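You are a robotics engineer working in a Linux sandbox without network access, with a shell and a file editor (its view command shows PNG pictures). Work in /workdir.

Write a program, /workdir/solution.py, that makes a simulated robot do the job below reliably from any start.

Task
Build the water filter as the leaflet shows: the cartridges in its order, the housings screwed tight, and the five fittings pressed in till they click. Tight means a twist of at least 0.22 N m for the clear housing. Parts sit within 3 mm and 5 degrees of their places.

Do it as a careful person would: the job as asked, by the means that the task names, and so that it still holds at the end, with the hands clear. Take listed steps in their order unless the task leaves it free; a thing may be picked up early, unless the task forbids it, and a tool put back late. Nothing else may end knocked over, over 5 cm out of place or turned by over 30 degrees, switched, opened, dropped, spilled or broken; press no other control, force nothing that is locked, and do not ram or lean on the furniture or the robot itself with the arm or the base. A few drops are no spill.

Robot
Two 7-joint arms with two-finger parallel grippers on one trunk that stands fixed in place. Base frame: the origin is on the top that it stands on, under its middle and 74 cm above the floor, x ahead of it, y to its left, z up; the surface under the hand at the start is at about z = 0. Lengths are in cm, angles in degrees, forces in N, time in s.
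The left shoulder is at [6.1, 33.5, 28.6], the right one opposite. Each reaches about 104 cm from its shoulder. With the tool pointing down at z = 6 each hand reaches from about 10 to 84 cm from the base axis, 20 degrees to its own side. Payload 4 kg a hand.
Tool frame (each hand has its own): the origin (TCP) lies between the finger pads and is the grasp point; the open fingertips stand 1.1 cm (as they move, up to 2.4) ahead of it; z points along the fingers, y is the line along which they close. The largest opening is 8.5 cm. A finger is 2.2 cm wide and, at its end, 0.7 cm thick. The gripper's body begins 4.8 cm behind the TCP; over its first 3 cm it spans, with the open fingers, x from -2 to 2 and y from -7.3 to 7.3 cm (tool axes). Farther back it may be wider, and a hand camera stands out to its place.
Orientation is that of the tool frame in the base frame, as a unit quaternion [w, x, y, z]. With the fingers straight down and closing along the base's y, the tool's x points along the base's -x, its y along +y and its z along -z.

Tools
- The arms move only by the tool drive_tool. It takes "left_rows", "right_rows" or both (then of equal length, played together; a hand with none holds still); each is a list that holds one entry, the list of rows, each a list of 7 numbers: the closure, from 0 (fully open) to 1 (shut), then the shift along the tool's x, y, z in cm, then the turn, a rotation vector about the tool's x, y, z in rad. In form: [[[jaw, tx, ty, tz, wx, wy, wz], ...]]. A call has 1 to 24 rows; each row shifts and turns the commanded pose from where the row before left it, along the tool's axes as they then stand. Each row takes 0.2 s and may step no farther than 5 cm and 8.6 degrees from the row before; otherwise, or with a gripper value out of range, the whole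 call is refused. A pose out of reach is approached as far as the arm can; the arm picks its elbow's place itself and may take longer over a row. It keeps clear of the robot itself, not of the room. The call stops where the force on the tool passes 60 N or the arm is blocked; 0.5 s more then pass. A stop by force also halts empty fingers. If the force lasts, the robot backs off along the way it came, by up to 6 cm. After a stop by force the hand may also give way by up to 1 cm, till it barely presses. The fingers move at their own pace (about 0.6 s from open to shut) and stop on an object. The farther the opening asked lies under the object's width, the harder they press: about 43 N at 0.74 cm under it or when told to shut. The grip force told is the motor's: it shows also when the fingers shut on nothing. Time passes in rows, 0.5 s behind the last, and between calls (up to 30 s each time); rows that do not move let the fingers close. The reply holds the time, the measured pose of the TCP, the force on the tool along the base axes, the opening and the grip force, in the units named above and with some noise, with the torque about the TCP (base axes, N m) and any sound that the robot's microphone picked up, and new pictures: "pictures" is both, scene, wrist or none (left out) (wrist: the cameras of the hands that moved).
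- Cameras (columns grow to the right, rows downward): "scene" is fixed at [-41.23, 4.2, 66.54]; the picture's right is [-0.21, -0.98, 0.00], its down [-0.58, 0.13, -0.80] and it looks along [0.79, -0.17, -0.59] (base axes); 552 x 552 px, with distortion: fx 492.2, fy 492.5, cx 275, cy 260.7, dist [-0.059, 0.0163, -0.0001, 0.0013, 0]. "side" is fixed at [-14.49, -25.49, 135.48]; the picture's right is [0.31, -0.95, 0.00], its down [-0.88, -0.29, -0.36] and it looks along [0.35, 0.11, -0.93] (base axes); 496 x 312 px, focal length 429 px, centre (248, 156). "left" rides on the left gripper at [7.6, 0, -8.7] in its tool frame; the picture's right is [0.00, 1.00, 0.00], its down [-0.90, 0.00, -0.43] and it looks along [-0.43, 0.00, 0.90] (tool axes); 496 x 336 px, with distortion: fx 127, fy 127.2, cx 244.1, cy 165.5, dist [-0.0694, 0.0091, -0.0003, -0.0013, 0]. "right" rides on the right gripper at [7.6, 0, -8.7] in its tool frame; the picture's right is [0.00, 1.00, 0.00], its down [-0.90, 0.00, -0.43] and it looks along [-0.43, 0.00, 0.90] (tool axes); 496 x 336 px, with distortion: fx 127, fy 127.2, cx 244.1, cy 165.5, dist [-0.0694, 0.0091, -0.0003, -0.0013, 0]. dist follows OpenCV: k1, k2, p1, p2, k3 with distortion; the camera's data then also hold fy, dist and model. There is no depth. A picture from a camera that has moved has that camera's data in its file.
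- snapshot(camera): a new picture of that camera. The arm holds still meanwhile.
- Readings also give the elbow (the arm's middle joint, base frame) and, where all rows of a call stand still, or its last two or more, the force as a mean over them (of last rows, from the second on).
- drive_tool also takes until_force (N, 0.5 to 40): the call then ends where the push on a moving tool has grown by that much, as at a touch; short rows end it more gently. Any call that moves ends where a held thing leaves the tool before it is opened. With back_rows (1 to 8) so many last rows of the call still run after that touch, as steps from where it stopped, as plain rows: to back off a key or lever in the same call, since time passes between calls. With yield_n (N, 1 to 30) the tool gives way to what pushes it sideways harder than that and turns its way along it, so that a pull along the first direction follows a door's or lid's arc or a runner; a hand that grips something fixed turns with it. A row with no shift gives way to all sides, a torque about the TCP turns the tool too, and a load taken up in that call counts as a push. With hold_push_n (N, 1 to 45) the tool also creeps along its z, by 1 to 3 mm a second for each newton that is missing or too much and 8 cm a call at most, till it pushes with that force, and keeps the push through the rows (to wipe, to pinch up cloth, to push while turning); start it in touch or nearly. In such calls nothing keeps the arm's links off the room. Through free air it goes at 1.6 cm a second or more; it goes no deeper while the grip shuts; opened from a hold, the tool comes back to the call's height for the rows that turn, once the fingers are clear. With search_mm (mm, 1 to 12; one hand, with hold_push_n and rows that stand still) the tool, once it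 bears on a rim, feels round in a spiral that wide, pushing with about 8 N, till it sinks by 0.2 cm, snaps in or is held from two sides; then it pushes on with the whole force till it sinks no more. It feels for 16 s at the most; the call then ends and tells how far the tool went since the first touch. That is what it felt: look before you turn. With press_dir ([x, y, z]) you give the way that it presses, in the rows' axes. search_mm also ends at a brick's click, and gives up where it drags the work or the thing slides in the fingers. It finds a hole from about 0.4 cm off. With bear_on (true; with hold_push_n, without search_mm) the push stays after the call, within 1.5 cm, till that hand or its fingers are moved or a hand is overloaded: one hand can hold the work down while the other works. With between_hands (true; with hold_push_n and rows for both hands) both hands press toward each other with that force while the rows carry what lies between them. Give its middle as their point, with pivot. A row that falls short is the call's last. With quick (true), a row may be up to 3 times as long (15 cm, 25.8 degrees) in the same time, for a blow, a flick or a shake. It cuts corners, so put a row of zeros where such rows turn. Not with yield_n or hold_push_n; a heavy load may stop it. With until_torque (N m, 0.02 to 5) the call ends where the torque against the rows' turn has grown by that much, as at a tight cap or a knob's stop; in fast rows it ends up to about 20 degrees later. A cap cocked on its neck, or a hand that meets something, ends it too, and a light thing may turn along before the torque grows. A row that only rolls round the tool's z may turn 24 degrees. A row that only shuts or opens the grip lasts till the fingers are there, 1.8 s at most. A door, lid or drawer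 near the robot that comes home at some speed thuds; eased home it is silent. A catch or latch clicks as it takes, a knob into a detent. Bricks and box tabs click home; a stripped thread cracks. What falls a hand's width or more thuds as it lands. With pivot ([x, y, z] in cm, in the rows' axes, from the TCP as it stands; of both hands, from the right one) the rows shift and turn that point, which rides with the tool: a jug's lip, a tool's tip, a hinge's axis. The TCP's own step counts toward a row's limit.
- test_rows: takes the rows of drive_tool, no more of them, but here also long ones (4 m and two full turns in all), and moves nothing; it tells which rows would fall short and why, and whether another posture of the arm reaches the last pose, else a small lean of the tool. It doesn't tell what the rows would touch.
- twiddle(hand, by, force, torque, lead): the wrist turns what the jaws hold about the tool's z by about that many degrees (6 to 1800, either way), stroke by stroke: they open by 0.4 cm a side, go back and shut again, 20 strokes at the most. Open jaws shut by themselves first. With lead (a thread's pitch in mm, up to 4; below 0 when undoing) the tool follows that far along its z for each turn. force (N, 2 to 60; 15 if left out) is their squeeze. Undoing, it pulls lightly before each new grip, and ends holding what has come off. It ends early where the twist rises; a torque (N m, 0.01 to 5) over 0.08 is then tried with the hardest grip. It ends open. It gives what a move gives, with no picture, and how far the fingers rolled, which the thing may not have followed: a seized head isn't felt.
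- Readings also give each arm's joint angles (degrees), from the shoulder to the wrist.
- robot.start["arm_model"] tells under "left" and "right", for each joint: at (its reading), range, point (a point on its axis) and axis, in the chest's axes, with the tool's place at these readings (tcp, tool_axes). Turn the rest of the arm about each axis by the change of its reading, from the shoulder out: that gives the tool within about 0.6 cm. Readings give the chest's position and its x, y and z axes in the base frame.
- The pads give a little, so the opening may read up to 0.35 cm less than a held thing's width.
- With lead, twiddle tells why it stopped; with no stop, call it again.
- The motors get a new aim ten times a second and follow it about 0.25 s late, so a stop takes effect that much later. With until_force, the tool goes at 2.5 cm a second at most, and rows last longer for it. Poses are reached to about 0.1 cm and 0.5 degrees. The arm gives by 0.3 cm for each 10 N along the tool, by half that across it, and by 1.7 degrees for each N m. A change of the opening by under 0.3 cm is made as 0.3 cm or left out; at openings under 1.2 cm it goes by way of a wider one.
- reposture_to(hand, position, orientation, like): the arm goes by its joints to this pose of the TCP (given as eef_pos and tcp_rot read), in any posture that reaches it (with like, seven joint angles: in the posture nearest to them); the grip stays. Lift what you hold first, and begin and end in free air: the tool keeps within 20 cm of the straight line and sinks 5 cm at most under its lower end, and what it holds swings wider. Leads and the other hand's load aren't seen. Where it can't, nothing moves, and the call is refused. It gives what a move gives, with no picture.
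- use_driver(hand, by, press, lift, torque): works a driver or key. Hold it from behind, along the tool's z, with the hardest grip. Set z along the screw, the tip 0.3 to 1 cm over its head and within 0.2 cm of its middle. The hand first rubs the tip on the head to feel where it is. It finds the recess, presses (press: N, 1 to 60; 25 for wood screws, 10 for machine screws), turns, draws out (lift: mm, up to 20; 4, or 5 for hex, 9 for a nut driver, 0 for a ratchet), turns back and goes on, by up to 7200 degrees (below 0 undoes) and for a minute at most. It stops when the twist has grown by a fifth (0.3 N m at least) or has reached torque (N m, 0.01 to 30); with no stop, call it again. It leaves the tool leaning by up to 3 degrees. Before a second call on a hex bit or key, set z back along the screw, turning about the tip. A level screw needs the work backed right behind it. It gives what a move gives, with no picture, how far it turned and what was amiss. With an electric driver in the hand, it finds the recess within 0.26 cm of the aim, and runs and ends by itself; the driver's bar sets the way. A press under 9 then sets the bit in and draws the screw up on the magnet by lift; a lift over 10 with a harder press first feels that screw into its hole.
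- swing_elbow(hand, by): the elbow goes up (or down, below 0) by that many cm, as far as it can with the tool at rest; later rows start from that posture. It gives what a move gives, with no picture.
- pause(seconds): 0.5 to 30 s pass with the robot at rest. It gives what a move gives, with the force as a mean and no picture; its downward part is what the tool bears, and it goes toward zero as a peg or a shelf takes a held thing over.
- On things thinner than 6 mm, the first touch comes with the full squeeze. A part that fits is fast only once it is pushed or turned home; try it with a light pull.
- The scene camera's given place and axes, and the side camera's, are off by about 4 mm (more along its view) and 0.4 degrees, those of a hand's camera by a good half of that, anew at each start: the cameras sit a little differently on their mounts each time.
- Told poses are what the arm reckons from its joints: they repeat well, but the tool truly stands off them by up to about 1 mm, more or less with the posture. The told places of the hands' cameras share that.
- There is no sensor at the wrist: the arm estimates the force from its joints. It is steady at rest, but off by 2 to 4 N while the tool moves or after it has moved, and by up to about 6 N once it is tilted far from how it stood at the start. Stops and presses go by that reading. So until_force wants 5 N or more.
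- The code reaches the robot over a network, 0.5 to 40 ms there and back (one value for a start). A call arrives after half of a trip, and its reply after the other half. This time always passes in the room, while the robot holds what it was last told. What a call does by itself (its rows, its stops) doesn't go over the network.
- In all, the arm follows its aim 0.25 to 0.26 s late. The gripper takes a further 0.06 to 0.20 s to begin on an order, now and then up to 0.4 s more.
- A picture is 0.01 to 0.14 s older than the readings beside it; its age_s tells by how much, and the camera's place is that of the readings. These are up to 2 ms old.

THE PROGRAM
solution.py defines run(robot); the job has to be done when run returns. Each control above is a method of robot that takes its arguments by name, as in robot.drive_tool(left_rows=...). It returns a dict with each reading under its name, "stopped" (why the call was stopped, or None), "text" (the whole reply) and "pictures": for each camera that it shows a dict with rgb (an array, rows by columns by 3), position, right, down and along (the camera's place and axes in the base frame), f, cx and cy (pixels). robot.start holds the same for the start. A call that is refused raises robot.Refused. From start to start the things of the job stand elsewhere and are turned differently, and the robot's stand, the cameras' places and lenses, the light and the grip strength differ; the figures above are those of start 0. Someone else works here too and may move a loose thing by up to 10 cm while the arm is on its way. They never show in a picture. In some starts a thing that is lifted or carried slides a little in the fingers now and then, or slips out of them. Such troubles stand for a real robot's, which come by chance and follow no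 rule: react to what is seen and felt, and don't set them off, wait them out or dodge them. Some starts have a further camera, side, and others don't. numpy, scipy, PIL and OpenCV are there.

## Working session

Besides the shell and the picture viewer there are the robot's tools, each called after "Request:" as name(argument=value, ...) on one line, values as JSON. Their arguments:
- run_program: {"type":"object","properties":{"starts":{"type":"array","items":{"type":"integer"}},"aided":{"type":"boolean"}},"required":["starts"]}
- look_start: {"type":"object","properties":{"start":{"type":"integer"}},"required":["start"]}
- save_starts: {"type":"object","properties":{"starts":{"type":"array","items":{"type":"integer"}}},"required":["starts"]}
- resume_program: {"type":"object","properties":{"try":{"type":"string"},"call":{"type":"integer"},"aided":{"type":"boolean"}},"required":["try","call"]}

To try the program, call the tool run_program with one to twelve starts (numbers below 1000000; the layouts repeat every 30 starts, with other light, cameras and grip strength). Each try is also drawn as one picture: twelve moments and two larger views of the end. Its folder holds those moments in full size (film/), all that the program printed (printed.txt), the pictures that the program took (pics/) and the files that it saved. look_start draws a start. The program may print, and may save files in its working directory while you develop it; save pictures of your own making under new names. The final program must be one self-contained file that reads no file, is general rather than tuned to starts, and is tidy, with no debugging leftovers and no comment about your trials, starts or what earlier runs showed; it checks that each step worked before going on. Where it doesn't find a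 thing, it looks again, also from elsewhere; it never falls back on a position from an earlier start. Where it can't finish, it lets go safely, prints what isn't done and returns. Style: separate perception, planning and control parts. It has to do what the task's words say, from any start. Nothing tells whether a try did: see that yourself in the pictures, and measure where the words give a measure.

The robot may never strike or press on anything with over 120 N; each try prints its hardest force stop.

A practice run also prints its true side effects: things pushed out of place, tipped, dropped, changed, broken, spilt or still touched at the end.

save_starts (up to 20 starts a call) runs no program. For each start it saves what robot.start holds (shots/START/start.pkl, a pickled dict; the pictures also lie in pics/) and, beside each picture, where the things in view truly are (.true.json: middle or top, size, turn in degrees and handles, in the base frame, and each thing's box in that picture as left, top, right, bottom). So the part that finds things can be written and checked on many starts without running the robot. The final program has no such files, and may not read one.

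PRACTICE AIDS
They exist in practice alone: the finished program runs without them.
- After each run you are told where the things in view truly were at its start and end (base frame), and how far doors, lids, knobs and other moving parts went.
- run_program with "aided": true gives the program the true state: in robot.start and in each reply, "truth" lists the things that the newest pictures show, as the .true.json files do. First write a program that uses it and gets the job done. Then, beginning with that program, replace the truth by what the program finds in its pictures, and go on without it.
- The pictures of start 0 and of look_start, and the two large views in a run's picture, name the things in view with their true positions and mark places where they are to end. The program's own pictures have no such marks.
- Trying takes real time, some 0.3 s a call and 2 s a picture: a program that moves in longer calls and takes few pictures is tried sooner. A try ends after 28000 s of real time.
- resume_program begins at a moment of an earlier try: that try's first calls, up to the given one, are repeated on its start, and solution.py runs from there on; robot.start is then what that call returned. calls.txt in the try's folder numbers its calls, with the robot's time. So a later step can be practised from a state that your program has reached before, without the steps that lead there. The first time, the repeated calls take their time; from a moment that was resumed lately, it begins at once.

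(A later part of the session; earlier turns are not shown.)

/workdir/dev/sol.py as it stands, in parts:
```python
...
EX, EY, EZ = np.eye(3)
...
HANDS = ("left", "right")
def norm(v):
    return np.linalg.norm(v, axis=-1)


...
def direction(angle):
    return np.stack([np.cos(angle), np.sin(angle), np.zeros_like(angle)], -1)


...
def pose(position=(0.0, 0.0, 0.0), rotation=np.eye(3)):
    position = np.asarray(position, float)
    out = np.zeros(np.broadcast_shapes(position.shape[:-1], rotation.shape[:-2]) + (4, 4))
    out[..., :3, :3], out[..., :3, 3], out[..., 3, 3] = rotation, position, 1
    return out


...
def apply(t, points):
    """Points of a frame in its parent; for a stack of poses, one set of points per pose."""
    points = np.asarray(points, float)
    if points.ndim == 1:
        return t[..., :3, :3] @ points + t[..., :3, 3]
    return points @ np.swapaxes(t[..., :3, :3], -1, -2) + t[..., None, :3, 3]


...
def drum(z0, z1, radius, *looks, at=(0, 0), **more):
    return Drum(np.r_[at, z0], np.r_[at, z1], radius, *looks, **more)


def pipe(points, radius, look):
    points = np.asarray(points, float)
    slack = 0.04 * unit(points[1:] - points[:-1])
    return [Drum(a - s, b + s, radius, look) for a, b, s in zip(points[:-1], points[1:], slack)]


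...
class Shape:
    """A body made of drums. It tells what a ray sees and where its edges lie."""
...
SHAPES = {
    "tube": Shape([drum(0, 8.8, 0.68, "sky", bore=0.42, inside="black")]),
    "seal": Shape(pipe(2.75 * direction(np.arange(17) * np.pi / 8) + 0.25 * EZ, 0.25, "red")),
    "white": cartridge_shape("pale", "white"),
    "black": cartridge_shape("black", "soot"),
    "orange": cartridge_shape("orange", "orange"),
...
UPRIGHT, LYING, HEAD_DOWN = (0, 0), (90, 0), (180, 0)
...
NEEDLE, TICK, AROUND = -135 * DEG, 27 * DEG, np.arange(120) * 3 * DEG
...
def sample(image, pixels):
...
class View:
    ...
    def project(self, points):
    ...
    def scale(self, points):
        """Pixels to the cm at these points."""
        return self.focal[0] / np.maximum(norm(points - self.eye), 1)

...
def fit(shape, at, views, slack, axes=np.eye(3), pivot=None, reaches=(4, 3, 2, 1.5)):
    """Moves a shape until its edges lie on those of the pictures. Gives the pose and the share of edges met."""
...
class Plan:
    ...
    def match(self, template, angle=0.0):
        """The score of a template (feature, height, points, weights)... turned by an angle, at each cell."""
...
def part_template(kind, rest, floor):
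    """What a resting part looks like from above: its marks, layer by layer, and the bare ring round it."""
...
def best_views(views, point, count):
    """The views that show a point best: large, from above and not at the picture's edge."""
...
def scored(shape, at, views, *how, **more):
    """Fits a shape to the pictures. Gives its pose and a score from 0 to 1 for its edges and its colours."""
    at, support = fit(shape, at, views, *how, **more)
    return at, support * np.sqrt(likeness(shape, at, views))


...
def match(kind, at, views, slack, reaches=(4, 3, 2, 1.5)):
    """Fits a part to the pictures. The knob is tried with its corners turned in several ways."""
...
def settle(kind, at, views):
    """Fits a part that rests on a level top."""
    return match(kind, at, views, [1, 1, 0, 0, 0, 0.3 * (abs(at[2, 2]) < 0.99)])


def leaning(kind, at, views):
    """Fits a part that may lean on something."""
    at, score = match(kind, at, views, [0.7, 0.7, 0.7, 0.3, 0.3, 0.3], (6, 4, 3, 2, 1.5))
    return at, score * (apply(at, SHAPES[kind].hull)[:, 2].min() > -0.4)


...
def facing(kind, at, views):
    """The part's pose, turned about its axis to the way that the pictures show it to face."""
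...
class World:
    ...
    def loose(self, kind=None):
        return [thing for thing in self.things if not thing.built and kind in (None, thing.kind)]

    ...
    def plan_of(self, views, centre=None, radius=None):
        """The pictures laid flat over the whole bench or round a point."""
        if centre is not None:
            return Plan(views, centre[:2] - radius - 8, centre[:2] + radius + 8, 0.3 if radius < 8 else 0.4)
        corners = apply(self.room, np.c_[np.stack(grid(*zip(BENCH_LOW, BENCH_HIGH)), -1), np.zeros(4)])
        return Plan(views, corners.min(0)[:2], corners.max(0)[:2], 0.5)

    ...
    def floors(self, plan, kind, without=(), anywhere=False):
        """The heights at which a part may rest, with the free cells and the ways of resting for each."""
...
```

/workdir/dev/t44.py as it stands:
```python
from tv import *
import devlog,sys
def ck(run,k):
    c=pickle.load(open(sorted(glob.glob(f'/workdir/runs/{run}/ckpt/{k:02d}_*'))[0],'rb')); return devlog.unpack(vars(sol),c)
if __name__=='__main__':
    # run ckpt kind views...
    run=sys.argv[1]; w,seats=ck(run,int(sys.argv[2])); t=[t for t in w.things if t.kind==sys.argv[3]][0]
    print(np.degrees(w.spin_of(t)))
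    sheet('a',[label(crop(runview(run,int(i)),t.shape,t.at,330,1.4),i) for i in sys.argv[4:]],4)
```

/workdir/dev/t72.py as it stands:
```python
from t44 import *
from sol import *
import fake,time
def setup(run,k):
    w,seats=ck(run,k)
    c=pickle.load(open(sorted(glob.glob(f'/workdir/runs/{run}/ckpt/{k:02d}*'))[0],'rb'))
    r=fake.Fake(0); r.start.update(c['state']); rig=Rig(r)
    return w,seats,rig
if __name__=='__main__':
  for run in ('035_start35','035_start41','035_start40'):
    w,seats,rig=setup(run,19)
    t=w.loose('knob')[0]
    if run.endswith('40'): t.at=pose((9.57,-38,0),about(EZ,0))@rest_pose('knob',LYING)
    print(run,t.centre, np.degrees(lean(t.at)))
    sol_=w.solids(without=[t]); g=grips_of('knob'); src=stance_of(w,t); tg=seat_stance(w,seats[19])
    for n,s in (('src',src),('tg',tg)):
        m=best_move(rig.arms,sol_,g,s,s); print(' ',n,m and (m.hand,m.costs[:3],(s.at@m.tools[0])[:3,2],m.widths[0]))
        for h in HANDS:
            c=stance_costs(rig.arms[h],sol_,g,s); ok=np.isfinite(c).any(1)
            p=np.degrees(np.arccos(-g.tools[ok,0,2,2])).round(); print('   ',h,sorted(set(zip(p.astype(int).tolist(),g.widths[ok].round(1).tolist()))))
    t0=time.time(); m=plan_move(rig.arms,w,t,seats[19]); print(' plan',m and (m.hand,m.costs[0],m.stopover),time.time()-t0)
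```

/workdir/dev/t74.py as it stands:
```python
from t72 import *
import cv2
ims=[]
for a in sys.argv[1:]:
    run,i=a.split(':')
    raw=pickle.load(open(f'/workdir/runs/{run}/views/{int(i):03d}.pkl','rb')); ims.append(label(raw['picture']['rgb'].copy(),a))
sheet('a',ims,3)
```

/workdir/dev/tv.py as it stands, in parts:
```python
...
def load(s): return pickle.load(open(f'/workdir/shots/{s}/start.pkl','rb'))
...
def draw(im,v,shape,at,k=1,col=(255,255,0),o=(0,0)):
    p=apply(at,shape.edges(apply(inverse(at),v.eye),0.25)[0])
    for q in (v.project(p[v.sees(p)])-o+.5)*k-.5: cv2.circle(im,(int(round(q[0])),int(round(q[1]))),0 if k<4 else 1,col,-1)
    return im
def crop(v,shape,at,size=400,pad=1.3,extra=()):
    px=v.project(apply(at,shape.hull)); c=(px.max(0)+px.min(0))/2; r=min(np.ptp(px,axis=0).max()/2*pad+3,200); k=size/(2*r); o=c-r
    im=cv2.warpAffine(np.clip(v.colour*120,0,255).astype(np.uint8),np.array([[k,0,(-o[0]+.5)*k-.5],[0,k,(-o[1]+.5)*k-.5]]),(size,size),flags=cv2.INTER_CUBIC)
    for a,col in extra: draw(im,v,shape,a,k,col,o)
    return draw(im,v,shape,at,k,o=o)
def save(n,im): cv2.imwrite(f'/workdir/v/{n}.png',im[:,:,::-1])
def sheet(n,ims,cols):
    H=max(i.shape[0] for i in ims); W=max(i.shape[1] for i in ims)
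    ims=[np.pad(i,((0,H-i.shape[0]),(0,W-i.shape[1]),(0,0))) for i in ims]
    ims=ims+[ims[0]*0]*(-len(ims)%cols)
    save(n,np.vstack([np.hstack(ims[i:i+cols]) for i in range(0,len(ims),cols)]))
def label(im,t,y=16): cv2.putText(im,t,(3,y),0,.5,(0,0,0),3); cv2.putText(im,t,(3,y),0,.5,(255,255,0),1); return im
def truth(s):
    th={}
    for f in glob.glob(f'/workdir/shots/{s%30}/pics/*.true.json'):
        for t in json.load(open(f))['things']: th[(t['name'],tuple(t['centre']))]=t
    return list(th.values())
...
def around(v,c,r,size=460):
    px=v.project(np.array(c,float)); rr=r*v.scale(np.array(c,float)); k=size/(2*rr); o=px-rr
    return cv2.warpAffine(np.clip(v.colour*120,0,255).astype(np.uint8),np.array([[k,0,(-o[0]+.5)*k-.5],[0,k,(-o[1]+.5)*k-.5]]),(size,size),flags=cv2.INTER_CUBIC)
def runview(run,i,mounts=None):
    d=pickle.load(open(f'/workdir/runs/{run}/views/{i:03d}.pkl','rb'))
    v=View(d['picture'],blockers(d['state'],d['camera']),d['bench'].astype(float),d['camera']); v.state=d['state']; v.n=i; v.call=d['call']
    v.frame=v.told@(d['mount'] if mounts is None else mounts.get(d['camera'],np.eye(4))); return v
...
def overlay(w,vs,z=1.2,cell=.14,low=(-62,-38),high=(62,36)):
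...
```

```bash
cd /workdir/dev; cat > t86.py <<'E'
from t44 import *
import re
# tap on its seat / lying: overlay model
run=sys.argv[1]
w,seats=ck(run,19)
t=seats[18].thing
ims=[]
for i in sys.argv[2:]:
    v=runview(run,int(i)); ims.append(label(crop(v,t.shape,t.at,500,1.1),i))
sheet('a',ims,3)
E
grep -n "view\|SEAT\|face tap" ../runs/036_start42/log.txt | sed -n '/SEAT 18/,/SEAT 19/p' | cut -c1-90
```

```text
1453:SEAT 18 the tap call 857 t 1447 cpu 90
1457:  #860 view 154 right eye [19.11 -9.4  14.8 ]
1463:  #864 view 155 right eye [ 24.61 -20.44  17.37]
1475:  #871 view 156 right eye [24.65 -7.79 18.6 ]
1478:  #873 view 157 right eye [34.19  1.6  18.52]
1484:  #876 view 158 right eye [43.26 -4.04 10.52]
1502:  #886 view 159 right eye [33.67  4.27 22.08]
1505:  #888 view 160 right eye [23.16  3.16 21.12]
1508:    face tap off by 3.3
1539:  #910 view 161 right eye [40.79 -7.02 22.66]
1543:SEAT 19 the knob call 911 t 1527 cpu 105
```

```bash
cd /workdir/dev; python3 t86.py 036_start42 159 160 161; python3 -c "
from tv import *
print(sorted({t['name'] for s in range(30) for t in truth(s)}))
for s in range(0,30,3):
    print([ (t.get('size'),t['centre']) for t in truth(s) if 'faucet' in t['name'] or 'spout' in t['name'] or 'tap' in t['name']])"
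```

```text
['black cartridge', 'blue hose connector', 'clear housing', 'core tube', 'grey collar', 'orange cartridge', 'pressure gauge', 'red seal', 'white cartridge']
[]
[]
[]
[]
[]
[]
[]
[]
[]
[]
```

View /workdir/v/a.png

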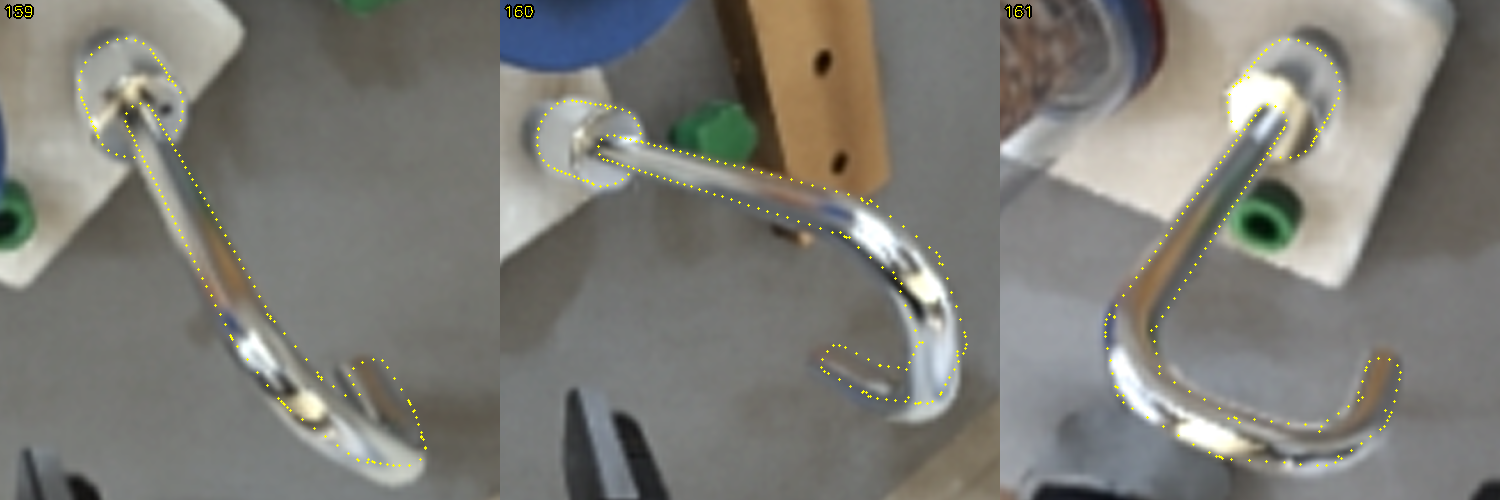

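```bash
cd /workdir/dev; cat > t87.py <<'E'
from t44 import *
import re,sys
S=[]
for r in sorted(glob.glob('/workdir/runs/03[56]_*')):
    run=r.split('/')[-1]
    if not glob.glob(r+'/ckpt/19_*') or not glob.glob(r+'/ckpt/18_*'): continue
    L=open(r+'/log.txt').read().split('SEAT 18')[1].split('SEAT 19')[0]
    if 'PRINT' in L: continue
    pre=L.split('take tap')[0]
    ids=[int(x) for x in re.findall(r'view (\d+)',pre)]
    w,seats=ck(run,18); t=w.loose('tap')[0]
    vs=[runview(run,i) for i in ids]
    at=leaning('tap',t.at,vs)[0]; at,s=match('tap',at,vs,[.3,.3,.2,.08,.08,.08],(3,2,1.5))
    S.append((run,'lying',ids,at,s))
    w,seats=ck(run,19); t=seats[18].thing
    post=L.split('down')[-1]; ids=[int(x) for x in re.findall(r'view (\d+)',post.split('face tap')[0])]
    vs=[runview(run,i) for i in ids]
    at=facing('tap',t.at,vs); at,s2=scored(SHAPES['tap'],at,vs,[.05,.05,.2,.05,.05,.1],pivot=at[:3,3])
    S.append((run,'seat',ids,at,s2)); print(run,round(s,2),round(s2,2),ids)
pickle.dump(S,open('/tmp/tapS.pkl','wb'))
E
python3 t87.py
cat > t88.py <<'E'
from t44 import *
S=pickle.load(open('/tmp/tapS.pkl','rb'))
S=[(k,[runview(r,i) for i in ids],at) for r,k,ids,at,s in S]
def shape(p):
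    stem,z1,z2,rb,rp,zb,h,R,ze,n=p
    bend=[(R-R*np.cos(a),0,zb+h*np.sin(a)) for a in np.linspace(0,np.pi,int(n))]
    return Shape([drum(0,z1,stem,'chrome'),drum(z1,z2,rb,'chrome')]+pipe([(0,0,z2)]+bend+[(2*R,0,ze)],rp,'steel'))
def ev(p,upd=False):
    sh=shape(p); out=[]
    for j,(k,vs,at) in enumerate(S):
        a,s=fit(sh,at,vs,[.3,.3,.2,.05,.05,.05] if k=='lying' else [.03,.03,.1,.05,.05,.1],pivot=None if k=='lying' else at[:3,3],reaches=(3,2,1.5))
        out.append(s)
        if upd: S[j]=(k,vs,a)
    o=np.array(out); return o.mean(),o[::2].mean(),o[1::2].mean()
p=np.array([.48,1.2,3.6,1.1,.35,11.5,1.5,2.2,10.4,5]); best=ev(p); print(best)
steps=np.array([.05,.15,.15,.07,.05,.25,.2,.08,.3,2])
for rnd in range(3):
    for i in (4,3,1,2,0,5,6,7,8,9):
        for sg in (1,-1):
            ok=False
            while True:
                q=p.copy(); q[i]+=sg*steps[i]
                if q[9]<4: break
                e=ev(q)
                if e[0]>best[0]+.001: p,best,ok=q,e,True
                else: break
            if ok: break
    best=ev(p,True); print(p,np.round(best,3),flush=True); steps[:9]*=.6
E
timeout 550 python3 t88.py
```

```text
035_start33 0.52 0.2 [172, 173]
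035_start34 0.46 0.25 [160, 161]
035_start35 0.44 0.2 [153, 154, 155, 156]
035_start36 0.44 0.24 [163, 164]
035_start37 0.48 0.26 [167, 168]
035_start38 0.48 0.25 [165, 166]
035_start39 0.45 0.27 [196, 197]
035_start41 0.37 0.24 [168, 169]
036_start42 0.54 0.28 [159, 160]
036_start48 0.36 0.21 [173, 174, 175, 176]
036_start50 0.44 0.27 [170, 171]
036_start52 0.39 0.28 [159, 160]
036_start53 0.18 0.28 [170, 171]
036_start54 0.52 0.32 [187, 188]
(np.float64(0.3681889871821492), np.float64(0.447712744963635), np.float64(0.28866522940066364))
[ 0.43  1.2   3.6   1.1   0.35 11.5   1.5   2.2  10.4   7.  ] [0.37 0.45 0.29]
[ 0.43  1.2   3.6   1.14  0.35 11.5   1.5   2.2  10.4   7.  ] [0.38 0.46 0.3 ]
[ 0.43  1.2   3.6   1.12  0.35 11.5   1.5   2.2  10.29  7.  ] [0.38 0.46 0.3 ]
```

```bash
cd /workdir/dev; cat > t89.py <<'E'
exec(open('t88.py').read().split('p=np.array')[0])
p=np.array([.45,1.2,3.6,1.1,.35,11.5,1.5,2.2,10.3,7]); ev(p,True); ev(p,True)
for r in (.3,.35,.4,.45,.5): q=p.copy(); q[4]=r; print('pipe',r,np.round(ev(q),3))
for r in (1.05,1.12,1.19,1.25,1.3): q=p.copy(); q[3]=r; print('body',r,np.round(ev(q),3))
sh=shape(p); ims=[]
for k,vs,at in S[0:12:2]:
    v=max(vs,key=lambda v:v.scale(at[:3,3])); ims.append(around(v,apply(at,2.5*EZ),3.5,400))
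    px=v.project(apply(at,2.5*EZ)); rr=3.5*v.scale(apply(at,2.5*EZ)); draw(ims[-1],v,sh,at,400/(2*rr),o=px-rr)
sheet('a',ims,3)
E
python3 t89.py
```

```text
pipe 0.3 [0.36 0.44 0.29]
pipe 0.35 [0.38 0.46 0.3 ]
pipe 0.4 [0.35 0.41 0.29]
pipe 0.45 [0.3  0.34 0.25]
pipe 0.5 [0.26 0.29 0.23]
body 1.05 [0.38 0.46 0.29]
body 1.12 [0.38 0.46 0.3 ]
body 1.19 [0.38 0.46 0.3 ]
body 1.25 [0.37 0.45 0.29]
body 1.3 [0.36 0.44 0.28]
```

View /workdir/v/a.png

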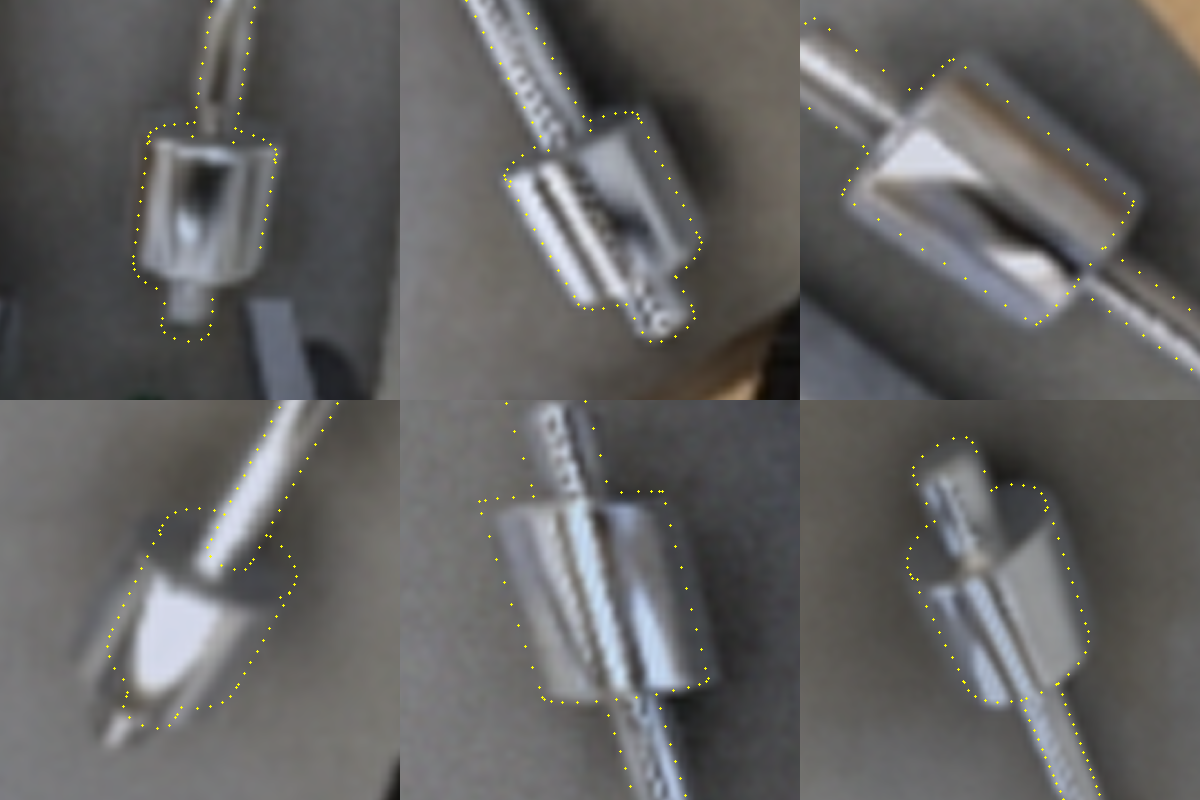

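```bash
cd /workdir/dev; ./lg 036_start55 165 190 | cut -c1-130 | head -40; grep -n "view" ../runs/036_start55/log.txt | head -22 | cut -c1-70; python3 - <<'E'
from t72 import *
w,seats=ck('036_start55',0)
for t in w.things: print(t.kind,t.centre,end='; ')
vs=[runview('036_start55',i) for i in range(4,24)]
save('a',overlay(w,[v for v in vs if v.camera in HANDS],2.0,.1))
E
```

```text
#165 l n1 t240 p[44.81,24.53,8.14] F[1.5,0.1,1.0] w2.16
#166 l n6 {uf8.0} t242 p[44.73,24.41,5.34] F[-0.4,1.7,-0.1] w2.16
#167 l n6 {uf8.0} t244 p[44.77,24.44,4.1] F[0.1,1.1,0.9] w2.16
#168 l n5 {uf5} t245 p[44.8,24.43,3.99] F[-0.1,1.5,2.2] w2.16 !r5 touch; the commanded pose now lies on the row's line,as far alon
#169 l n1 t246 p[44.8,24.43,4.02] F[-1.3,1.3,8.0] w0.68
grasp width 0.68 of 0.65 error [0.02 0.04 0.07] force [-1.3 1.3 8. ] grip 56.2
#170 l n4 t248 p[44.7,24.47,8.47] F[-0.5,1.4,-0.4] w0.68
#171 l n9 t250 p[23.78,3.15,11.78] F[0.5,0.5,-0.9] w0.0 !r9 the held thing left the tool
PRINT the seal of socket 3: the left arm was stopped on its way: !r9 the held thing left the tool
#172 l n2 t251 p[23.81,3.15,16.8] F[-1.3,0.4,1.1] w0.0
#173 l n2 t252 p[20.44,-3.35,15.04] F[0.6,1.7,1.5] w0.0
#174 view 41 left
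#175 l n5 t254 p[26.34,7.2,16.85] F[-0.3,1.1,0.6] w0.0
#176 view 42 left
#177 l n5 t258 p[21.95,7.46,11.16] F[-0.8,0.8,2.3] w0.0
#178 view 43 left
#179 l n5 t260 p[18.78,2.03,8.94] F[-0.2,-0.4,0.7] w0.0
#180 view 44 left
leaning 0.72 lean 1
locate seal score 0.58 newest 0.49 lean 0 at [23.36 8.12 3.05] moved [-0.02 -0.08 0. ]
PRINT the seal of socket 3: no grip is free
#181 l n11 t264 p[17.22,3.46,8.76] F[0.1,0.0,1.0] w0.0
#182 view 45 left
#183 l n6 t266 p[22.45,6.29,12.46] F[-0.8,1.3,1.5] w0.0
#184 view 46 left
leaning 0.69 lean 2
locate seal score 0.59 newest 0.55 lean 0 at [23.49 8.1 3.05] moved [0.13 -0.01 0. ]
PRINT the seal of socket 3: no grip is free
#185 l n5 t269 p[28.29,2.18,8.82] F[-1.1,1.5,1.0] w0.0
#186 view 47 left
#187 l n8 t272 p[18.71,2.1,8.87] F[-0.5,0.8,-0.3] w0.0
#188 view 48 left
leaning 0.75 lean 1 TAKEN
locate seal score 0.75 newest 0.75 lean 1 at [23.44 8.14 3.26] moved [-0.05 0.04 0.21]
PRINT the seal of socket 3: no grip is free
#189 l n11 t275 p[17.36,3.41,9.1] F[1.6,0.3,-0.4] w0.0
#190 view 49 left
1:  #0 view 0 scene eye [ -1.81  -1.7  108.04]
2:  #0 view 1 right eye [29.98 -1.36 41.97]
3:  #0 view 2 left eye [43.33 45.95 38.84]
4:  #0 view 3 side eye [ 51.73 -21.62 141.35]
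13:  #5 view 4 left eye [23.41  6.38 23.78]
16:  #7 view 5 left eye [27.44  3.62 25.11]
19:  #9 view 6 left eye [31.7  -0.82 25.14]
22:  #11 view 7 left eye [27.39 -4.94 25.01]
28:  #15 view 8 right eye [27.37  9.47 25.05]
32:  #18 view 9 right eye [23.09  5.4  25.02]
36:  #21 view 10 right eye [20.57 -2.98 22.75]
42:  #26 view 11 right eye [31.89  5.44 25.  ]
47:  #29 view 12 right eye [ 47.59 -19.65  25.9 ]
51:  #32 view 13 right eye [ 29.18 -29.07  23.67]
55:  #35 view 14 right eye [18.78  2.52 25.72]
58:  #37 view 15 right eye [37.51  5.65 25.94]
63:  #40 view 16 right eye [20.24 25.8  25.61]
66:  #42 view 17 right eye [36.23 27.49 25.8 ]
69:  #44 view 18 left eye [19.63 65.13 25.53]
72:  #46 view 19 left eye [37.52 60.54 25.52]
76:  #49 view 20 right eye [ 18.52 -13.65  25.85]
80:  #52 view 21 left eye [59.22  7.84 37.49]
housing [ 49.77 -22.5    2.8 ]; housing [ 19.84 -27.89   2.8 ]; housing [ 35.24 -13.16   5.5 ]; tube [34.85 37.13  5.6 ]; tube [29.66 37.89  5.6 ]; tube [24.56 38.53  5.6 ]; seal [43.01 18.76  1.85]; seal [44.92 36.65  1.85]; seal [43.95 27.67  1.85]; orange [38.17 50.28  3.6 ]; black [15.37 33.73  3.6 ]; gauge [39.09  8.82  1.8 ]; knob [ 8.22 -2.54  1.5 ]; plug [16.37 -4.81  1.3 ]; connector [47.72  9.88  1.08]; tap [ 47.65 -14.44   1.96]; collar [16.15 -9.61  0.6 ]; collar [  1.56 -10.75   0.6 ]; collar [ 32.52 -35.54   0.6 ]; white [  4.37 -29.77   3.6 ]; 
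```

View /workdir/v/a.png

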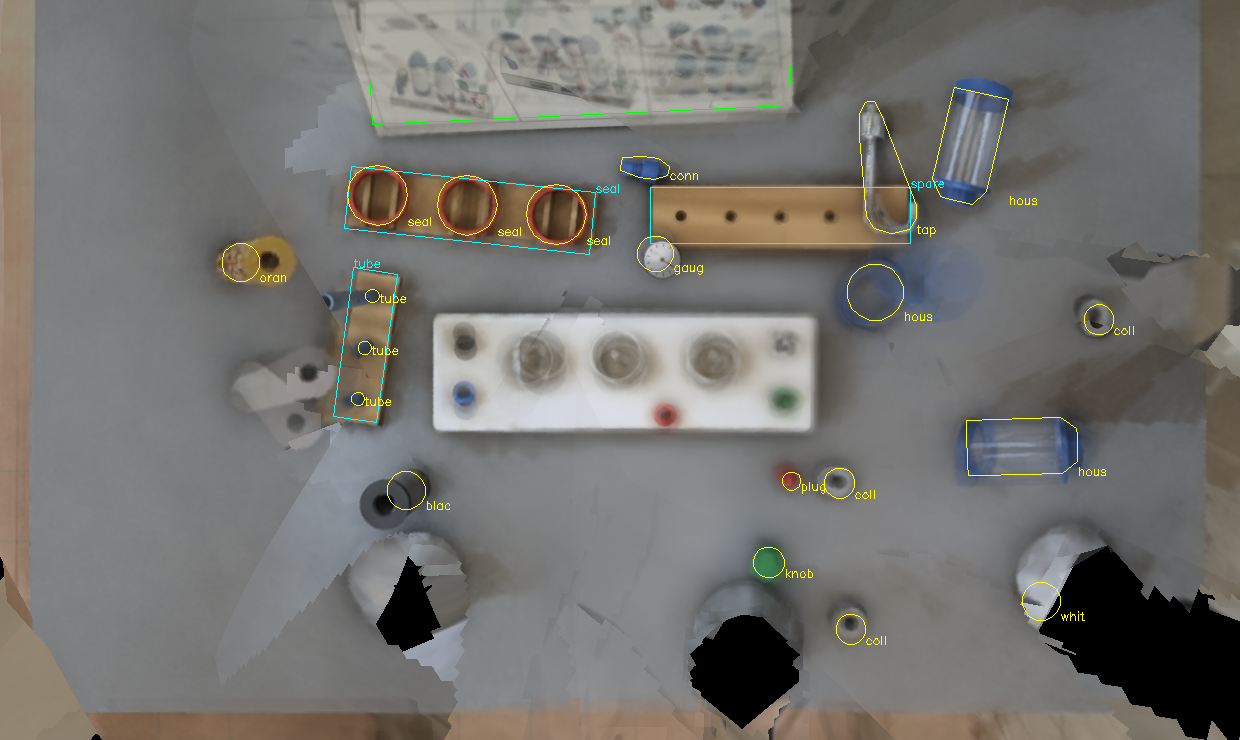

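```bash
cd /workdir/dev; grep -n "column\|MAST" src/c_robot.py; cat > t90.py <<'E'
from t72 import *
import re
for r in sorted(glob.glob('/workdir/runs/029_*')+glob.glob('/workdir/runs/03[56]_*')):
    run=r.split('/')[-1]
    w,seats=ck(run,0)
    L=open(r+'/log.txt').read().split('SEAT 0')[0]
    n=max(int(x) for x in re.findall(r'view (\d+)',L))
    vs=[runview(run,i) for i in range(4,min(n,20))]
    t=w.loose('white'); 
    if not t: print(run,'none'); continue
    t=t[0]
    if run.endswith('55'): t.at=pose((25.6,48.3,0))
    near=best_views(vs,t.centre,4)
    at,s=settle('white',t.at,near); sup=fit(t.shape,at,near,np.zeros(6),reaches=(1.5,))[1]
    top=apply(at,np.c_[1.35*direction(AROUND)[:,:2],np.full(120,7.2)])
    lv=[np.median(sample(v.colour,v.project(top)).mean(-1)) for v in near]
    plan=w.plan_of(vs); w.things.remove(t); fl=w.floors(plan,'white')
    sc=plan.best(part_template('white',UPRIGHT,0.0),[0])[0]; sc[~fl[-1][1]]=-9
    d=norm((plan.points-at[:3,3])[...,:2])
    print(run,f'score {s:.2f} support {sup:.2f} top',np.round(lv,2),f'template {sc[d<1.5].max():.2f} elsewhere {sc[d>4].max():.2f}',plan.points[d>4][sc[d>4].argmax()][:2])
E
python3 t90.py
```

```text
51:MAST_FOOT = np.concatenate([
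54:MAST_POLE = np.concatenate([np.c_[np.linspace((0.5, 0, 12), (-18, 0, 78), 24), np.full(24, 2.4)],
77:        self.column = balls(self.points[:1, 0], self.points[:1, 1], np.arange(1, 30, 3.5), 5.2)
029_start24 score 0.41 support 0.41 top [1.6  1.66 1.19 1.46] template 0.79 elsewhere 0.30 [47.12 16.71]
029_start25 score 0.41 support 0.43 top [1.66 1.5 ] template 0.72 elsewhere 0.44 [ 72.45 -13.17]
029_start26 score 0.60 support 0.62 top [1.43 1.45] template 0.72 elsewhere 0.48 [  5.03 -28.99]
029_start27 score 0.24 support 0.25 top [1.48 1.79 1.78] template 0.65 elsewhere 0.34 [  9.42 -26.71]
029_start28 score 0.62 support 0.64 top [1.59] template 0.77 elsewhere 0.25 [ 46.24 -11.71]
029_start29 score 0.55 support 0.57 top [1.54 1.43 0.26] template 0.61 elsewhere 0.48 [  4.25 -28.97]
029_start43 score 0.31 support 0.31 top [1.77 1.76 1.74 1.77] template 0.82 elsewhere 0.26 [ 53.49 -28.52]
029_start44 score 0.78 support 0.82 top [1.45] template 0.80 elsewhere 0.43 [ 71.8  -10.87]
029_start45 score 0.49 support 0.50 top [1.71 1.5  1.54] template 0.76 elsewhere 0.42 [ 66.43 -12.55]
029_start46 score 0.31 support 0.31 top [2.3  1.35] template 0.19 elsewhere 0.47 [68.42 66.29]
029_start47 score 0.60 support 0.60 top [1.61 1.67] template 0.84 elsewhere 0.29 [71.51  5.16]
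029_start49 score 0.32 support 0.35 top [1.77 1.66 1.87 1.91] template 0.85 elsewhere 0.29 [ 72.3  -20.07]
035_start30 score 0.46 support 0.48 top [1.6  1.81 1.39 1.16] template 0.68 elsewhere 0.35 [58.21 -5.58]
035_start31 score 0.57 support 0.59 top [1.66 1.83] template 0.84 elsewhere 0.40 [ 14.24 -41.84]
035_start32 score 0.27 support 0.27 top [1.65 1.64 1.69 1.44] template 0.68 elsewhere 0.46 [-10.89  32.7 ]
035_start33 score 0.48 support 0.49 top [1.68 1.64 1.54 1.54] template 0.74 elsewhere 0.64 [-2.67 30.52]
035_start34 score 0.68 support 0.71 top [1.46 1.46] template 0.73 elsewhere 0.45 [64.22 37.88]
035_start35 score 0.48 support 0.50 top [1.66 1.53 1.61] template 0.86 elsewhere 0.31 [ 55.1  -34.23]
035_start36 score 0.54 support 0.55 top [1.63 1.64 1.62 1.37] template 0.80 elsewhere 0.25 [45.16 29.66]
035_start37 score 0.43 support 0.44 top [1.57 1.45] template 0.83 elsewhere 0.35 [34.79 37.15]
035_start38 score 0.39 support 0.41 top [1.67 1.55 1.66 1.54] template 0.80 elsewhere 0.27 [ 34.89 -32.72]
035_start39 score 0.33 support 0.34 top [1.7] template 0.49 elsewhere 0.49 [  6.66 -29.41]
035_start40 score 0.76 support 0.78 top [1.57] template 0.85 elsewhere 0.24 [18.16  8.5 ]
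035_start41 score 0.45 support 0.46 top [1.7  1.75 1.72] template 0.83 elsewhere 0.25 [71.67 -5.53]
036_start42 score 0.43 support 0.44 top [1.83 1.61] template 0.36 elsewhere 0.59 [18.2  36.87]
036_start48 score 0.54 support 0.55 top [1.6  1.64] template 0.83 elsewhere 0.36 [64.16  0.13]
036_start50 score 0.28 support 0.30 top [1.51 1.81] template 0.35 elsewhere 0.40 [  6.28 -29.24]
036_start51 score 0.36 support 0.36 top [1.56 1.71 1.5  0.3 ] template 0.75 elsewhere 0.27 [14.71  5.97]
036_start52 score 0.41 support 0.42 top [1.52 1.96 1.43] template 0.88 elsewhere 0.35 [70.38 59.34]
036_start53 score 0.61 support 0.62 top [1.74 1.65] template 0.86 elsewhere 0.28 [ 71.49 -15.09]
036_start54 score 0.64 support 0.65 top [1.83 1.76] template 0.77 elsewhere 0.34 [ 66.52 -28.05]
036_start55 score 0.63 support 0.72 top [1.21 1.33] template 0.29 elsewhere 0.51 [10.42 32.84]
036_start56 score 0.68 support 0.70 top [1.44 1.79] template 0.66 elsewhere 0.46 [34.89 68.8 ]
036_start57 score 0.45 support 0.45 top [1.68 1.79 1.81] template 0.80 elsewhere 0.27 [14.77 40.31]
036_start58 score 0.64 support 0.67 top [1.69 1.5 ] template 0.73 elsewhere 0.45 [  4.5  -28.59]
036_start59 score 0.55 support 0.56 top [1.65 1.51 1.7  1.37] template 0.75 elsewhere 0.30 [ 71.56 -21.58]
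```

```bash
cd /workdir/dev; ./lg 036_start57 69 101 | cut -c1-125 | head -64
```

```text
#69 r n6 t145 p[20.12,8.2,9.78] F[0.8,1.9,0.8] w0.0 !r4 the held thing left the tool
PRINT the seal of socket 1: the right arm was stopped on its way: !r4 the held thing left the tool
#70 r n2 t146 p[20.09,8.19,14.81] F[-0.7,0.5,-0.3] w0.0
#71 r n2 t148 p[17.5,5.84,16.7] F[2.1,1.1,1.6] w0.0
#72 view 23 right
#73 r n5 t151 p[30.25,3.41,10.64] F[-1.2,1.6,0.2] w0.0
#74 view 24 right
#75 r n5 t154 p[27.36,15.49,7.59] F[0.2,0.2,1.1] w2.2
#76 view 25 right
locate seal score 0.24 newest 0.24 lean 0 at [19.91 17.39 1.85] moved [0.24 0.98 0. ]
#77 r n3 t157 p[21.81,19.12,8.45] F[1.2,0.1,2.1] w2.2
#78 view 26 right
leaning 0.59 lean 21 TAKEN
locate seal score 0.59 newest 0.51 lean 21 at [19.61 16.51 1.38] moved [-0.29 -0.88 -0.46]
#79 r n17 t161 p[16.83,14.13,7.46] F[0.9,2.0,0.9] w2.2
#80 view 27 right
leaning 0.53 lean 22
locate seal score 0.54 newest 0.48 lean 22 at [19.64 16.42 1.3 ] moved [0.03 -0.09 -0.08]
take seal right cost 7.8 pitch 0 width 0.65 open 2.2 via None
#81 r n1 t163 p[16.79,14.18,7.16] F[0.7,0.6,0.2] w2.2
#82 r n6 {uf8.0} t165 p[16.9,15.15,4.39] F[0.2,2.1,2.4] w2.2
#83 r n5 {uf8.0} t166 p[16.93,15.75,3.31] F[0.2,0.5,0.3] w2.2
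#84 r n5 {uf5} t168 p[16.92,15.83,2.9] F[-0.5,1.0,1.7] w2.2
#85 r n1 t169 p[16.92,15.83,2.9] F[-0.4,1.0,1.7] w0.64
grasp width 0.64 of 0.65 error [-0.04 0.03 0.45] force [-0.4 1. 1.7] grip 46.5
#86 r n4 t171 p[16.94,15.74,7.36] F[-0.2,1.5,0.0] w0.64
#87 r n3 t173 p[12.3,11.06,11.84] F[0.6,1.2,-0.7] w0.64
#88 view 28 right
remedy raise_elbow right
#89 swing r n0 {'by': 4.623510398240356} t175 p[12.32,11.04,11.79] F[0.7,0.5,0.7] w0.64
#90 r n12 t178 p[18.42,13.49,7.51] F[-1.7,0.0,0.8] w0.64
#91 view 29 right
in hand 0.11 free 0.78 change [0.02 -0. -0.57] pitch -1.6 width 0.64
#92 r n5 t180 p[12.78,9.11,8.35] F[0.1,1.4,1.3] w0.64
#93 view 30 right
in hand 0.62 free 0.62 change [0. 0. 0.] pitch -0.0 width 0.64
mouth support 0.75 off axis [-0.01 0.02] singles [0.03 0.02]0.85 [-0.04 -0.04]0.88 [0.02 -0.1 ]0.62
#94 r n1 t181 p[12.64,9.2,7.62] F[0.3,1.6,1.6] w0.64
#95 r n1 {uf7.0} t182 p[12.67,9.24,7.2] F[-0.9,-0.7,1.3] w0.64
#96 r n1 {uf7.0} t183 p[12.69,9.1,6.96] F[-0.2,1.1,1.2] w0.64
lined up [0.01 -0.08 5.49] lean 0.3
entered False [0.01 -0.08 5.49] force [-0.2 1.1 1.2]
down [0.02 -0.06 5.49] force [-0.2 1.1 1.2] tips 4.47
PRINT the seal of socket 1: it doesn't go down onto its seat
#97 r n1 t183 p[12.71,9.14,11.6] F[-0.4,1.0,-0.7] w0.64
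PRINT the seal stays in the hand: there is no place to put it down
#98 r n2 t186 p[16.83,6.49,11.73] F[-1.8,2.7,0.7] w0.64
#99 view 31 right
#100 r n5 t188 p[20.9,10.32,7.3] F[-1.1,0.1,1.2] w0.64
#101 view 32 right
in hand 0.07 free 0.71 change [0.02 -0. -0.61] pitch -0.4 width 0.64
PRINT the seal of socket 1: the hand has no room there
```

```bash
cd /workdir/dev; ./lg 036_start54 735 775 | cut -c1-165 | head -64; grep -n "force on the tool passed\|60 N" ../runs/036_start54/log.txt | cut -c1-260 | head -3
```

```text
#735 r n1 t1195 p[11.54,-8.57,11.81] F[-0.2,3.6,-0.4] w4.97
#736 r n4 t1196 p[15.44,-11.45,14.78] F[-1.3,3.9,-1.4] w4.97
remedy raise_elbow right
#737 swing r n0 {'by': 7.963012086853837} t1198 p[15.42,-11.43,14.78] F[0.0,4.0,-1.0] w4.97
#738 r n17 t1202 p[15.25,-13.69,11.3] F[0.4,0.8,0.9] w5.56
#739 view 127 right
locate housing score 0.50 newest 0.45 lean 1 at [10.31 -7.86 5.53] moved [-0.08 -0.19 -0. ]
#740 r n6 t1205 p[10.31,-7.94,17.63] F[1.1,0.8,-0.9] w5.56
#741 view 128 right
leaning 0.50 lean 1
locate housing score 0.45 newest 0.33 lean 1 at [10.35 -7.85 5.53] moved [0.04 0.01 -0. ]
take housing right cost 1.7 pitch 0 width 3.4 open 5.6 via None
#742 r n1 t1206 p[10.36,-7.94,17.34] F[0.0,1.0,0.6] w5.56
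#743 r n9 {uf8.0} t1208 p[10.37,-7.95,13.1] F[0.9,0.6,1.7] w5.56
#744 r n5 {uf8.0} t1210 p[10.35,-7.98,11.97] F[-0.4,1.1,2.4] w5.56
#745 r n1 t1211 p[10.34,-7.93,11.96] F[0.7,-0.4,1.8] w3.33
grasp width 3.33 of 3.40 error [-0.02 0.01 -0.02] force [0.7 -0.4 1.8] grip 58.7
#746 r n4 t1212 p[10.35,-7.94,16.45] F[0.1,1.5,-1.5] w3.33
#747 r n4 t1214 p[18.09,-11.55,19.62] F[-0.3,0.9,-0.3] w3.33
#748 view 129 right
#749 r n9 t1217 p[24.53,-18.27,18.71] F[0.3,1.1,1.2] w3.33
#750 view 130 right
in hand 0.26 free 0.45 change [0.1 -0. 0.14] pitch -2.3 width 3.33
collar 0.43 bare 0.54
inspect collar score 0.43 off [0.06 0.04 -0. ] lean 0.0
#751 r n7 t1219 p[23.19,-11.99,25.66] F[1.2,0.2,-0.7] w3.33
#752 view 131 right
in hand 0.49 free 0.49 change [0. 0. 0.] pitch 0.0 width 3.33
#753 r n1 t1220 p[23.23,-11.98,25.04] F[-0.2,0.3,2.3] w3.33
#754 r n1 {uf7.0} t1221 p[23.32,-11.99,24.56] F[0.7,1.7,2.6] w3.33
#755 r n2 {uf7.0} t1222 p[23.16,-12.01,24.03] F[0.4,1.9,1.2] w3.33
lined up [-0.1 -0.03 11.96] lean 0.2
#756 r n8 {uf7.0} t1224 p[23.31,-11.93,22.86] F[-0.8,1.0,0.7] w3.33
entered False [0.05 0.05 10.79] force [-0.8 1. 0.7]
#757 r n14 {uf7.0} t1228 p[23.36,-11.84,16.71] F[-0.2,0.9,1.2] w3.33
#758 r n5 {uf7.0} t1229 p[23.45,-11.85,16.39] F[0.5,0.2,1.0] w3.33 !r5 touch; the commanded pose now lies on the row's line,as far along as the tool got
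#759 r n3 {uf7.0} t1230 p[23.43,-11.82,16.37] F[-0.1,0.3,-0.1] w3.33 !r3 touch; the commanded pose now lies on the row's line,as far along as the tool got
down [0.17 0.16 4.3 ] force [-0.1 0.3 -0.1] tips 13.98
#760 twidd r n0 {'by': 1200,'force': 25,'torque': 0.15,'lead': 3} t1238 p[23.4,-11.86,16.43] F[0.1,-0.1,0.3] w4.84 stopped: the force on the tool passed its limit at
#761 r n4 t1240 p[23.35,-11.95,16.48] F[0.8,1.5,0.2] w0.0
#762 r n1 t1240 p[23.37,-11.9,16.47] F[1.9,0.4,0.0] w0.0
#763 r n1 t1241 p[23.36,-11.87,16.47] F[0.9,1.6,1.1] w0.0
#764 r n1 t1242 p[23.37,-11.89,16.46] F[-0.3,0.0,1.1] w0.0
#765 r n1 t1242 p[23.34,-11.88,16.47] F[1.1,1.7,0.7] w0.0
#766 r n1 t1243 p[23.35,-11.89,16.47] F[0.6,0.4,0.0] w0.0
#767 r n1 t1244 p[23.34,-11.88,16.47] F[0.6,0.4,0.0] w0.0
PRINT the housing of socket 3: it has left the fingers
#768 r n2 t1245 p[23.35,-11.93,21.46] F[-0.3,1.2,-0.1] w0.0
#769 r n8 t1247 p[35.25,-1.14,15.23] F[-0.3,0.3,1.8] w0.0
#770 r n7 t1249 p[35.33,-1.19,5.53] F[-0.3,-0.4,1.9] w0.0
#771 view 132 right
remedy raise_elbow right
#772 swing r n0 {'by': 1.6161902179039132} t1250 p[35.35,-1.15,5.57] F[-0.9,-1.4,0.6] w0.0
#773 r n6 t1252 p[29.76,-4.31,15.12] F[0.3,0.8,-0.6] w0.0
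#774 view 133 right
#775 r n8 t1257 p[15.08,-3.38,16.47] F[-0.2,0.8,2.3] w0.0
1302:  #760 twidd r n0 {'by': 1200, 'force': 25, 'torque': 0.15, 'lead': 3} t1238 p[23.4, -11.86, 16.43] F[0.1, -0.1, 0.3] M0.24 w4.84 q[66, 6, 16, 131, -2, 41, -160] stops so far: 1, the hardest at 60 N | stopped: the force on the tool passed its limit at 60 
1303:  #761 drive r n4  t1240 p[23.35, -11.95, 16.48] F[0.8, 1.5, 0.2] M0.15 w0.0 q[11, 10, -45, 129, 12, 42, -90] stops so far: 1, the hardest at 60 N 
1304:  #762 drive r n1  t1240 p[23.37, -11.9, 16.47] F[1.9, 0.4, 0.0] M0.07 w0.0 q[12, 10, -44, 129, 12, 42, -94] stops so far: 1, the hardest at 60 N 
```

```bash
cd /workdir/dev; sed -n 1300,1302p ../runs/036_start54/log.txt | cut -c100-600; ./lg 036_start54 775 850 sm | cut -c1-135 | head -40; ./lg 036_start54 690 712 q| cut -c1-135 | head -5;  ./lg 036_start42 560 700 q | grep -A12 twidd | cut -c1-150 | head -14; grep -h twidd ../runs/03[56]*/log.txt | sed 's/.* t[0-9]* p//; s/F\[.*w\([0-9.]*\) q/ w\1 q/; s/stops so far[^|]*|//' | cut -c1-150 | awk '{print}' | sort -t'[' -k3 | head -0; python3 t74.py 036_start54:131 036_start54:132 036_start54:133
```

```text
 q[53, 7, 3, 130, 0, 41, -12] stopped in row 3 (right hand): the force on the tool changed by as much as was asked; the commanded pose now lies on the row's line, as far along as the tool got STOP stopped in row 3 (right hand): the force on the tool changed by as much as was asked; the 

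 F[0.1, -0.1, 0.3] M0.24 w4.84 q[66, 6, 16, 131, -2, 41, -160] stops so far: 1, the hardest at 60 N | stopped: the force on the tool passed its limit at 60 N (the readings are from after the stop); the commanded pose is now the measured one | fingers rolled: 150. STOP the force on the tool passed its limit at 60 N (the readings are from after the stop); the
tumble housing 0.13 at [25.38 -0.69 8.28] lean 43
manifold support 0.34 moved [-0.06 0.01] -0.31
tumble housing 0.37 at [23.36 -9.91 9.33] lean 16
locate housing score 0.36 newest 0.32 lean 16 at [23.36 -9.81 9.33] moved [-0. 0.1 -0. ]
leaning 0.35 lean 15
locate housing score 0.37 newest 0.45 lean 15 at [23.43 -9.8 9.33] moved [0.08 0. 0. ]
take housing left cost 2.6 pitch 0 width 3.4 open 5.6 via None
grasp width 3.33 of 3.40 error [-0.01 -0.04 0.02] force [-0.5 1.9 0.9] grip 58.4
in hand 0.39 free 0.39 change [0. 0. 0.] pitch 0.0 width 3.33
manifold support 0.48 moved [0.01 0.06] 0.21
manifold support 0.48 moved [-0. -0.] 0.00
collar 0.45 bare 0.56
inspect collar score 0.45 off [0.06 0.03 -0. ] lean 0.0
in hand 0.33 free 0.33 change [-0. 0. 0.] pitch -0.0 width 3.33
manifold support 0.50 moved [-0.06 0.09] -0.08
manifold support 0.48 moved [0.05 -0.07] 0.01
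lined up [-0.07 0.07 12.05] lean 0.2
entered False [0.05 -0.04 10.68] force [-2.1 -0.1 -0.2]
#844 l n5 {uf7.0} t1402 p[23.12,-11.79,16.4] F[-3.5,0.6,-0.5] w3.33 !r5 touch; the commanded pose now lies on the row's line,as far alo
down [-0.21 0.03 4.21] force [-3.5 0.6 -0.5] tips 14.03
#846 twidd l n0 {'by': 1200,'force': 25,'torque': 0.15,'lead': 3} t1490 p[23.23,-11.82,15.87] F[0.0,0.6,-0.2] w4.84 fingers rolled: 71.
#690 l n1 t1125 p[23.28,-3.01,15.47] F[-0.1,-1.0,-0.8] w4.89 q[49,25,-21,108,11,49,60]
#691 l n1 t1126 p[23.34,-2.97,15.43] F[-0.7,0.4,0.7] w4.89 q[48,25,-22,108,12,49,63]
#692 l n1 t1126 p[23.29,-2.98,15.5] F[-0.5,1.7,-0.3] w4.89 q[48,25,-23,108,13,49,66]
#693 l n1 t1127 p[23.3,-2.96,15.49] F[0.1,1.3,-0.2] w4.89 q[47,25,-24,108,13,49,70]
#694 l n1 t1128 p[23.29,-2.96,15.48] F[-0.5,0.9,-2.0] w4.89 q[46,25,-25,108,14,49,73]
#599 twidd l n0 {'by': 1200,'force': 25,'torque': 0.15,'lead': 3} t980 p[28.4,11.84,15.51] F[-1.0,1.6,0.0] w4.88 q[-10,59,-100,122,58,82,175] fingers 
#600 twidd l n0 {'by': 1200,'force': 25,'torque': 0.15,'lead': 3} t1005 p[28.42,11.86,15.51] F[-1.5,1.7,0.8] w4.88 q[-6,28,-66,122,33,51,67] fingers r
#601 l n1 t1006 p[28.41,11.83,15.47] F[0.1,1.7,-0.4] w3.28 q[2,22,-52,122,23,47,59]
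#602 l n1 t1007 p[28.4,11.83,15.47] F[-0.3,0.5,-0.6] w3.28 q[1,22,-53,122,24,47,62]
#603 l n1 t1008 p[28.4,11.83,15.46] F[-1.1,0.6,0.1] w3.28 q[0,22,-54,122,24,47,65]
#604 l n1 t1008 p[28.4,11.84,15.46] F[-0.8,1.0,0.7] w3.28 q[0,23,-55,122,25,48,68]
#605 l n1 t1009 p[28.39,11.84,15.46] F[-1.4,0.9,-0.2] w3.28 q[-1,23,-56,122,26,48,71]
#606 l n1 t1010 p[28.39,11.84,15.46] F[-0.8,0.4,1.0] w3.28 q[-1,24,-57,122,26,48,73]
#607 l n1 t1010 p[28.38,11.85,15.46] F[-1.5,0.2,0.6] w3.28 q[-1,23,-57,122,26,48,73]
#608 l n1 t1011 p[28.37,11.84,15.46] F[-5.3,5.9,26.3] w3.28 q[-1,23,-57,122,27,48,73]
#609 l n1 t1012 p[28.37,11.85,15.39] F[-6.5,6.0,23.2] w3.32 q[-2,24,-58,122,27,48,76]
#610 l n1 t1013 p[28.37,11.85,15.33] F[-6.1,5.5,21.1] w3.32 q[-2,25,-59,123,28,49,79]
#611 l n1 t1013 p[28.36,11.87,15.31] F[-4.9,5.8,21.5] w3.28 q[-3,25,-60,123,29,49,82]
twists [0.53 0.45 0.44] idle 0.13 force [-4.9 5.8 21.5]
```

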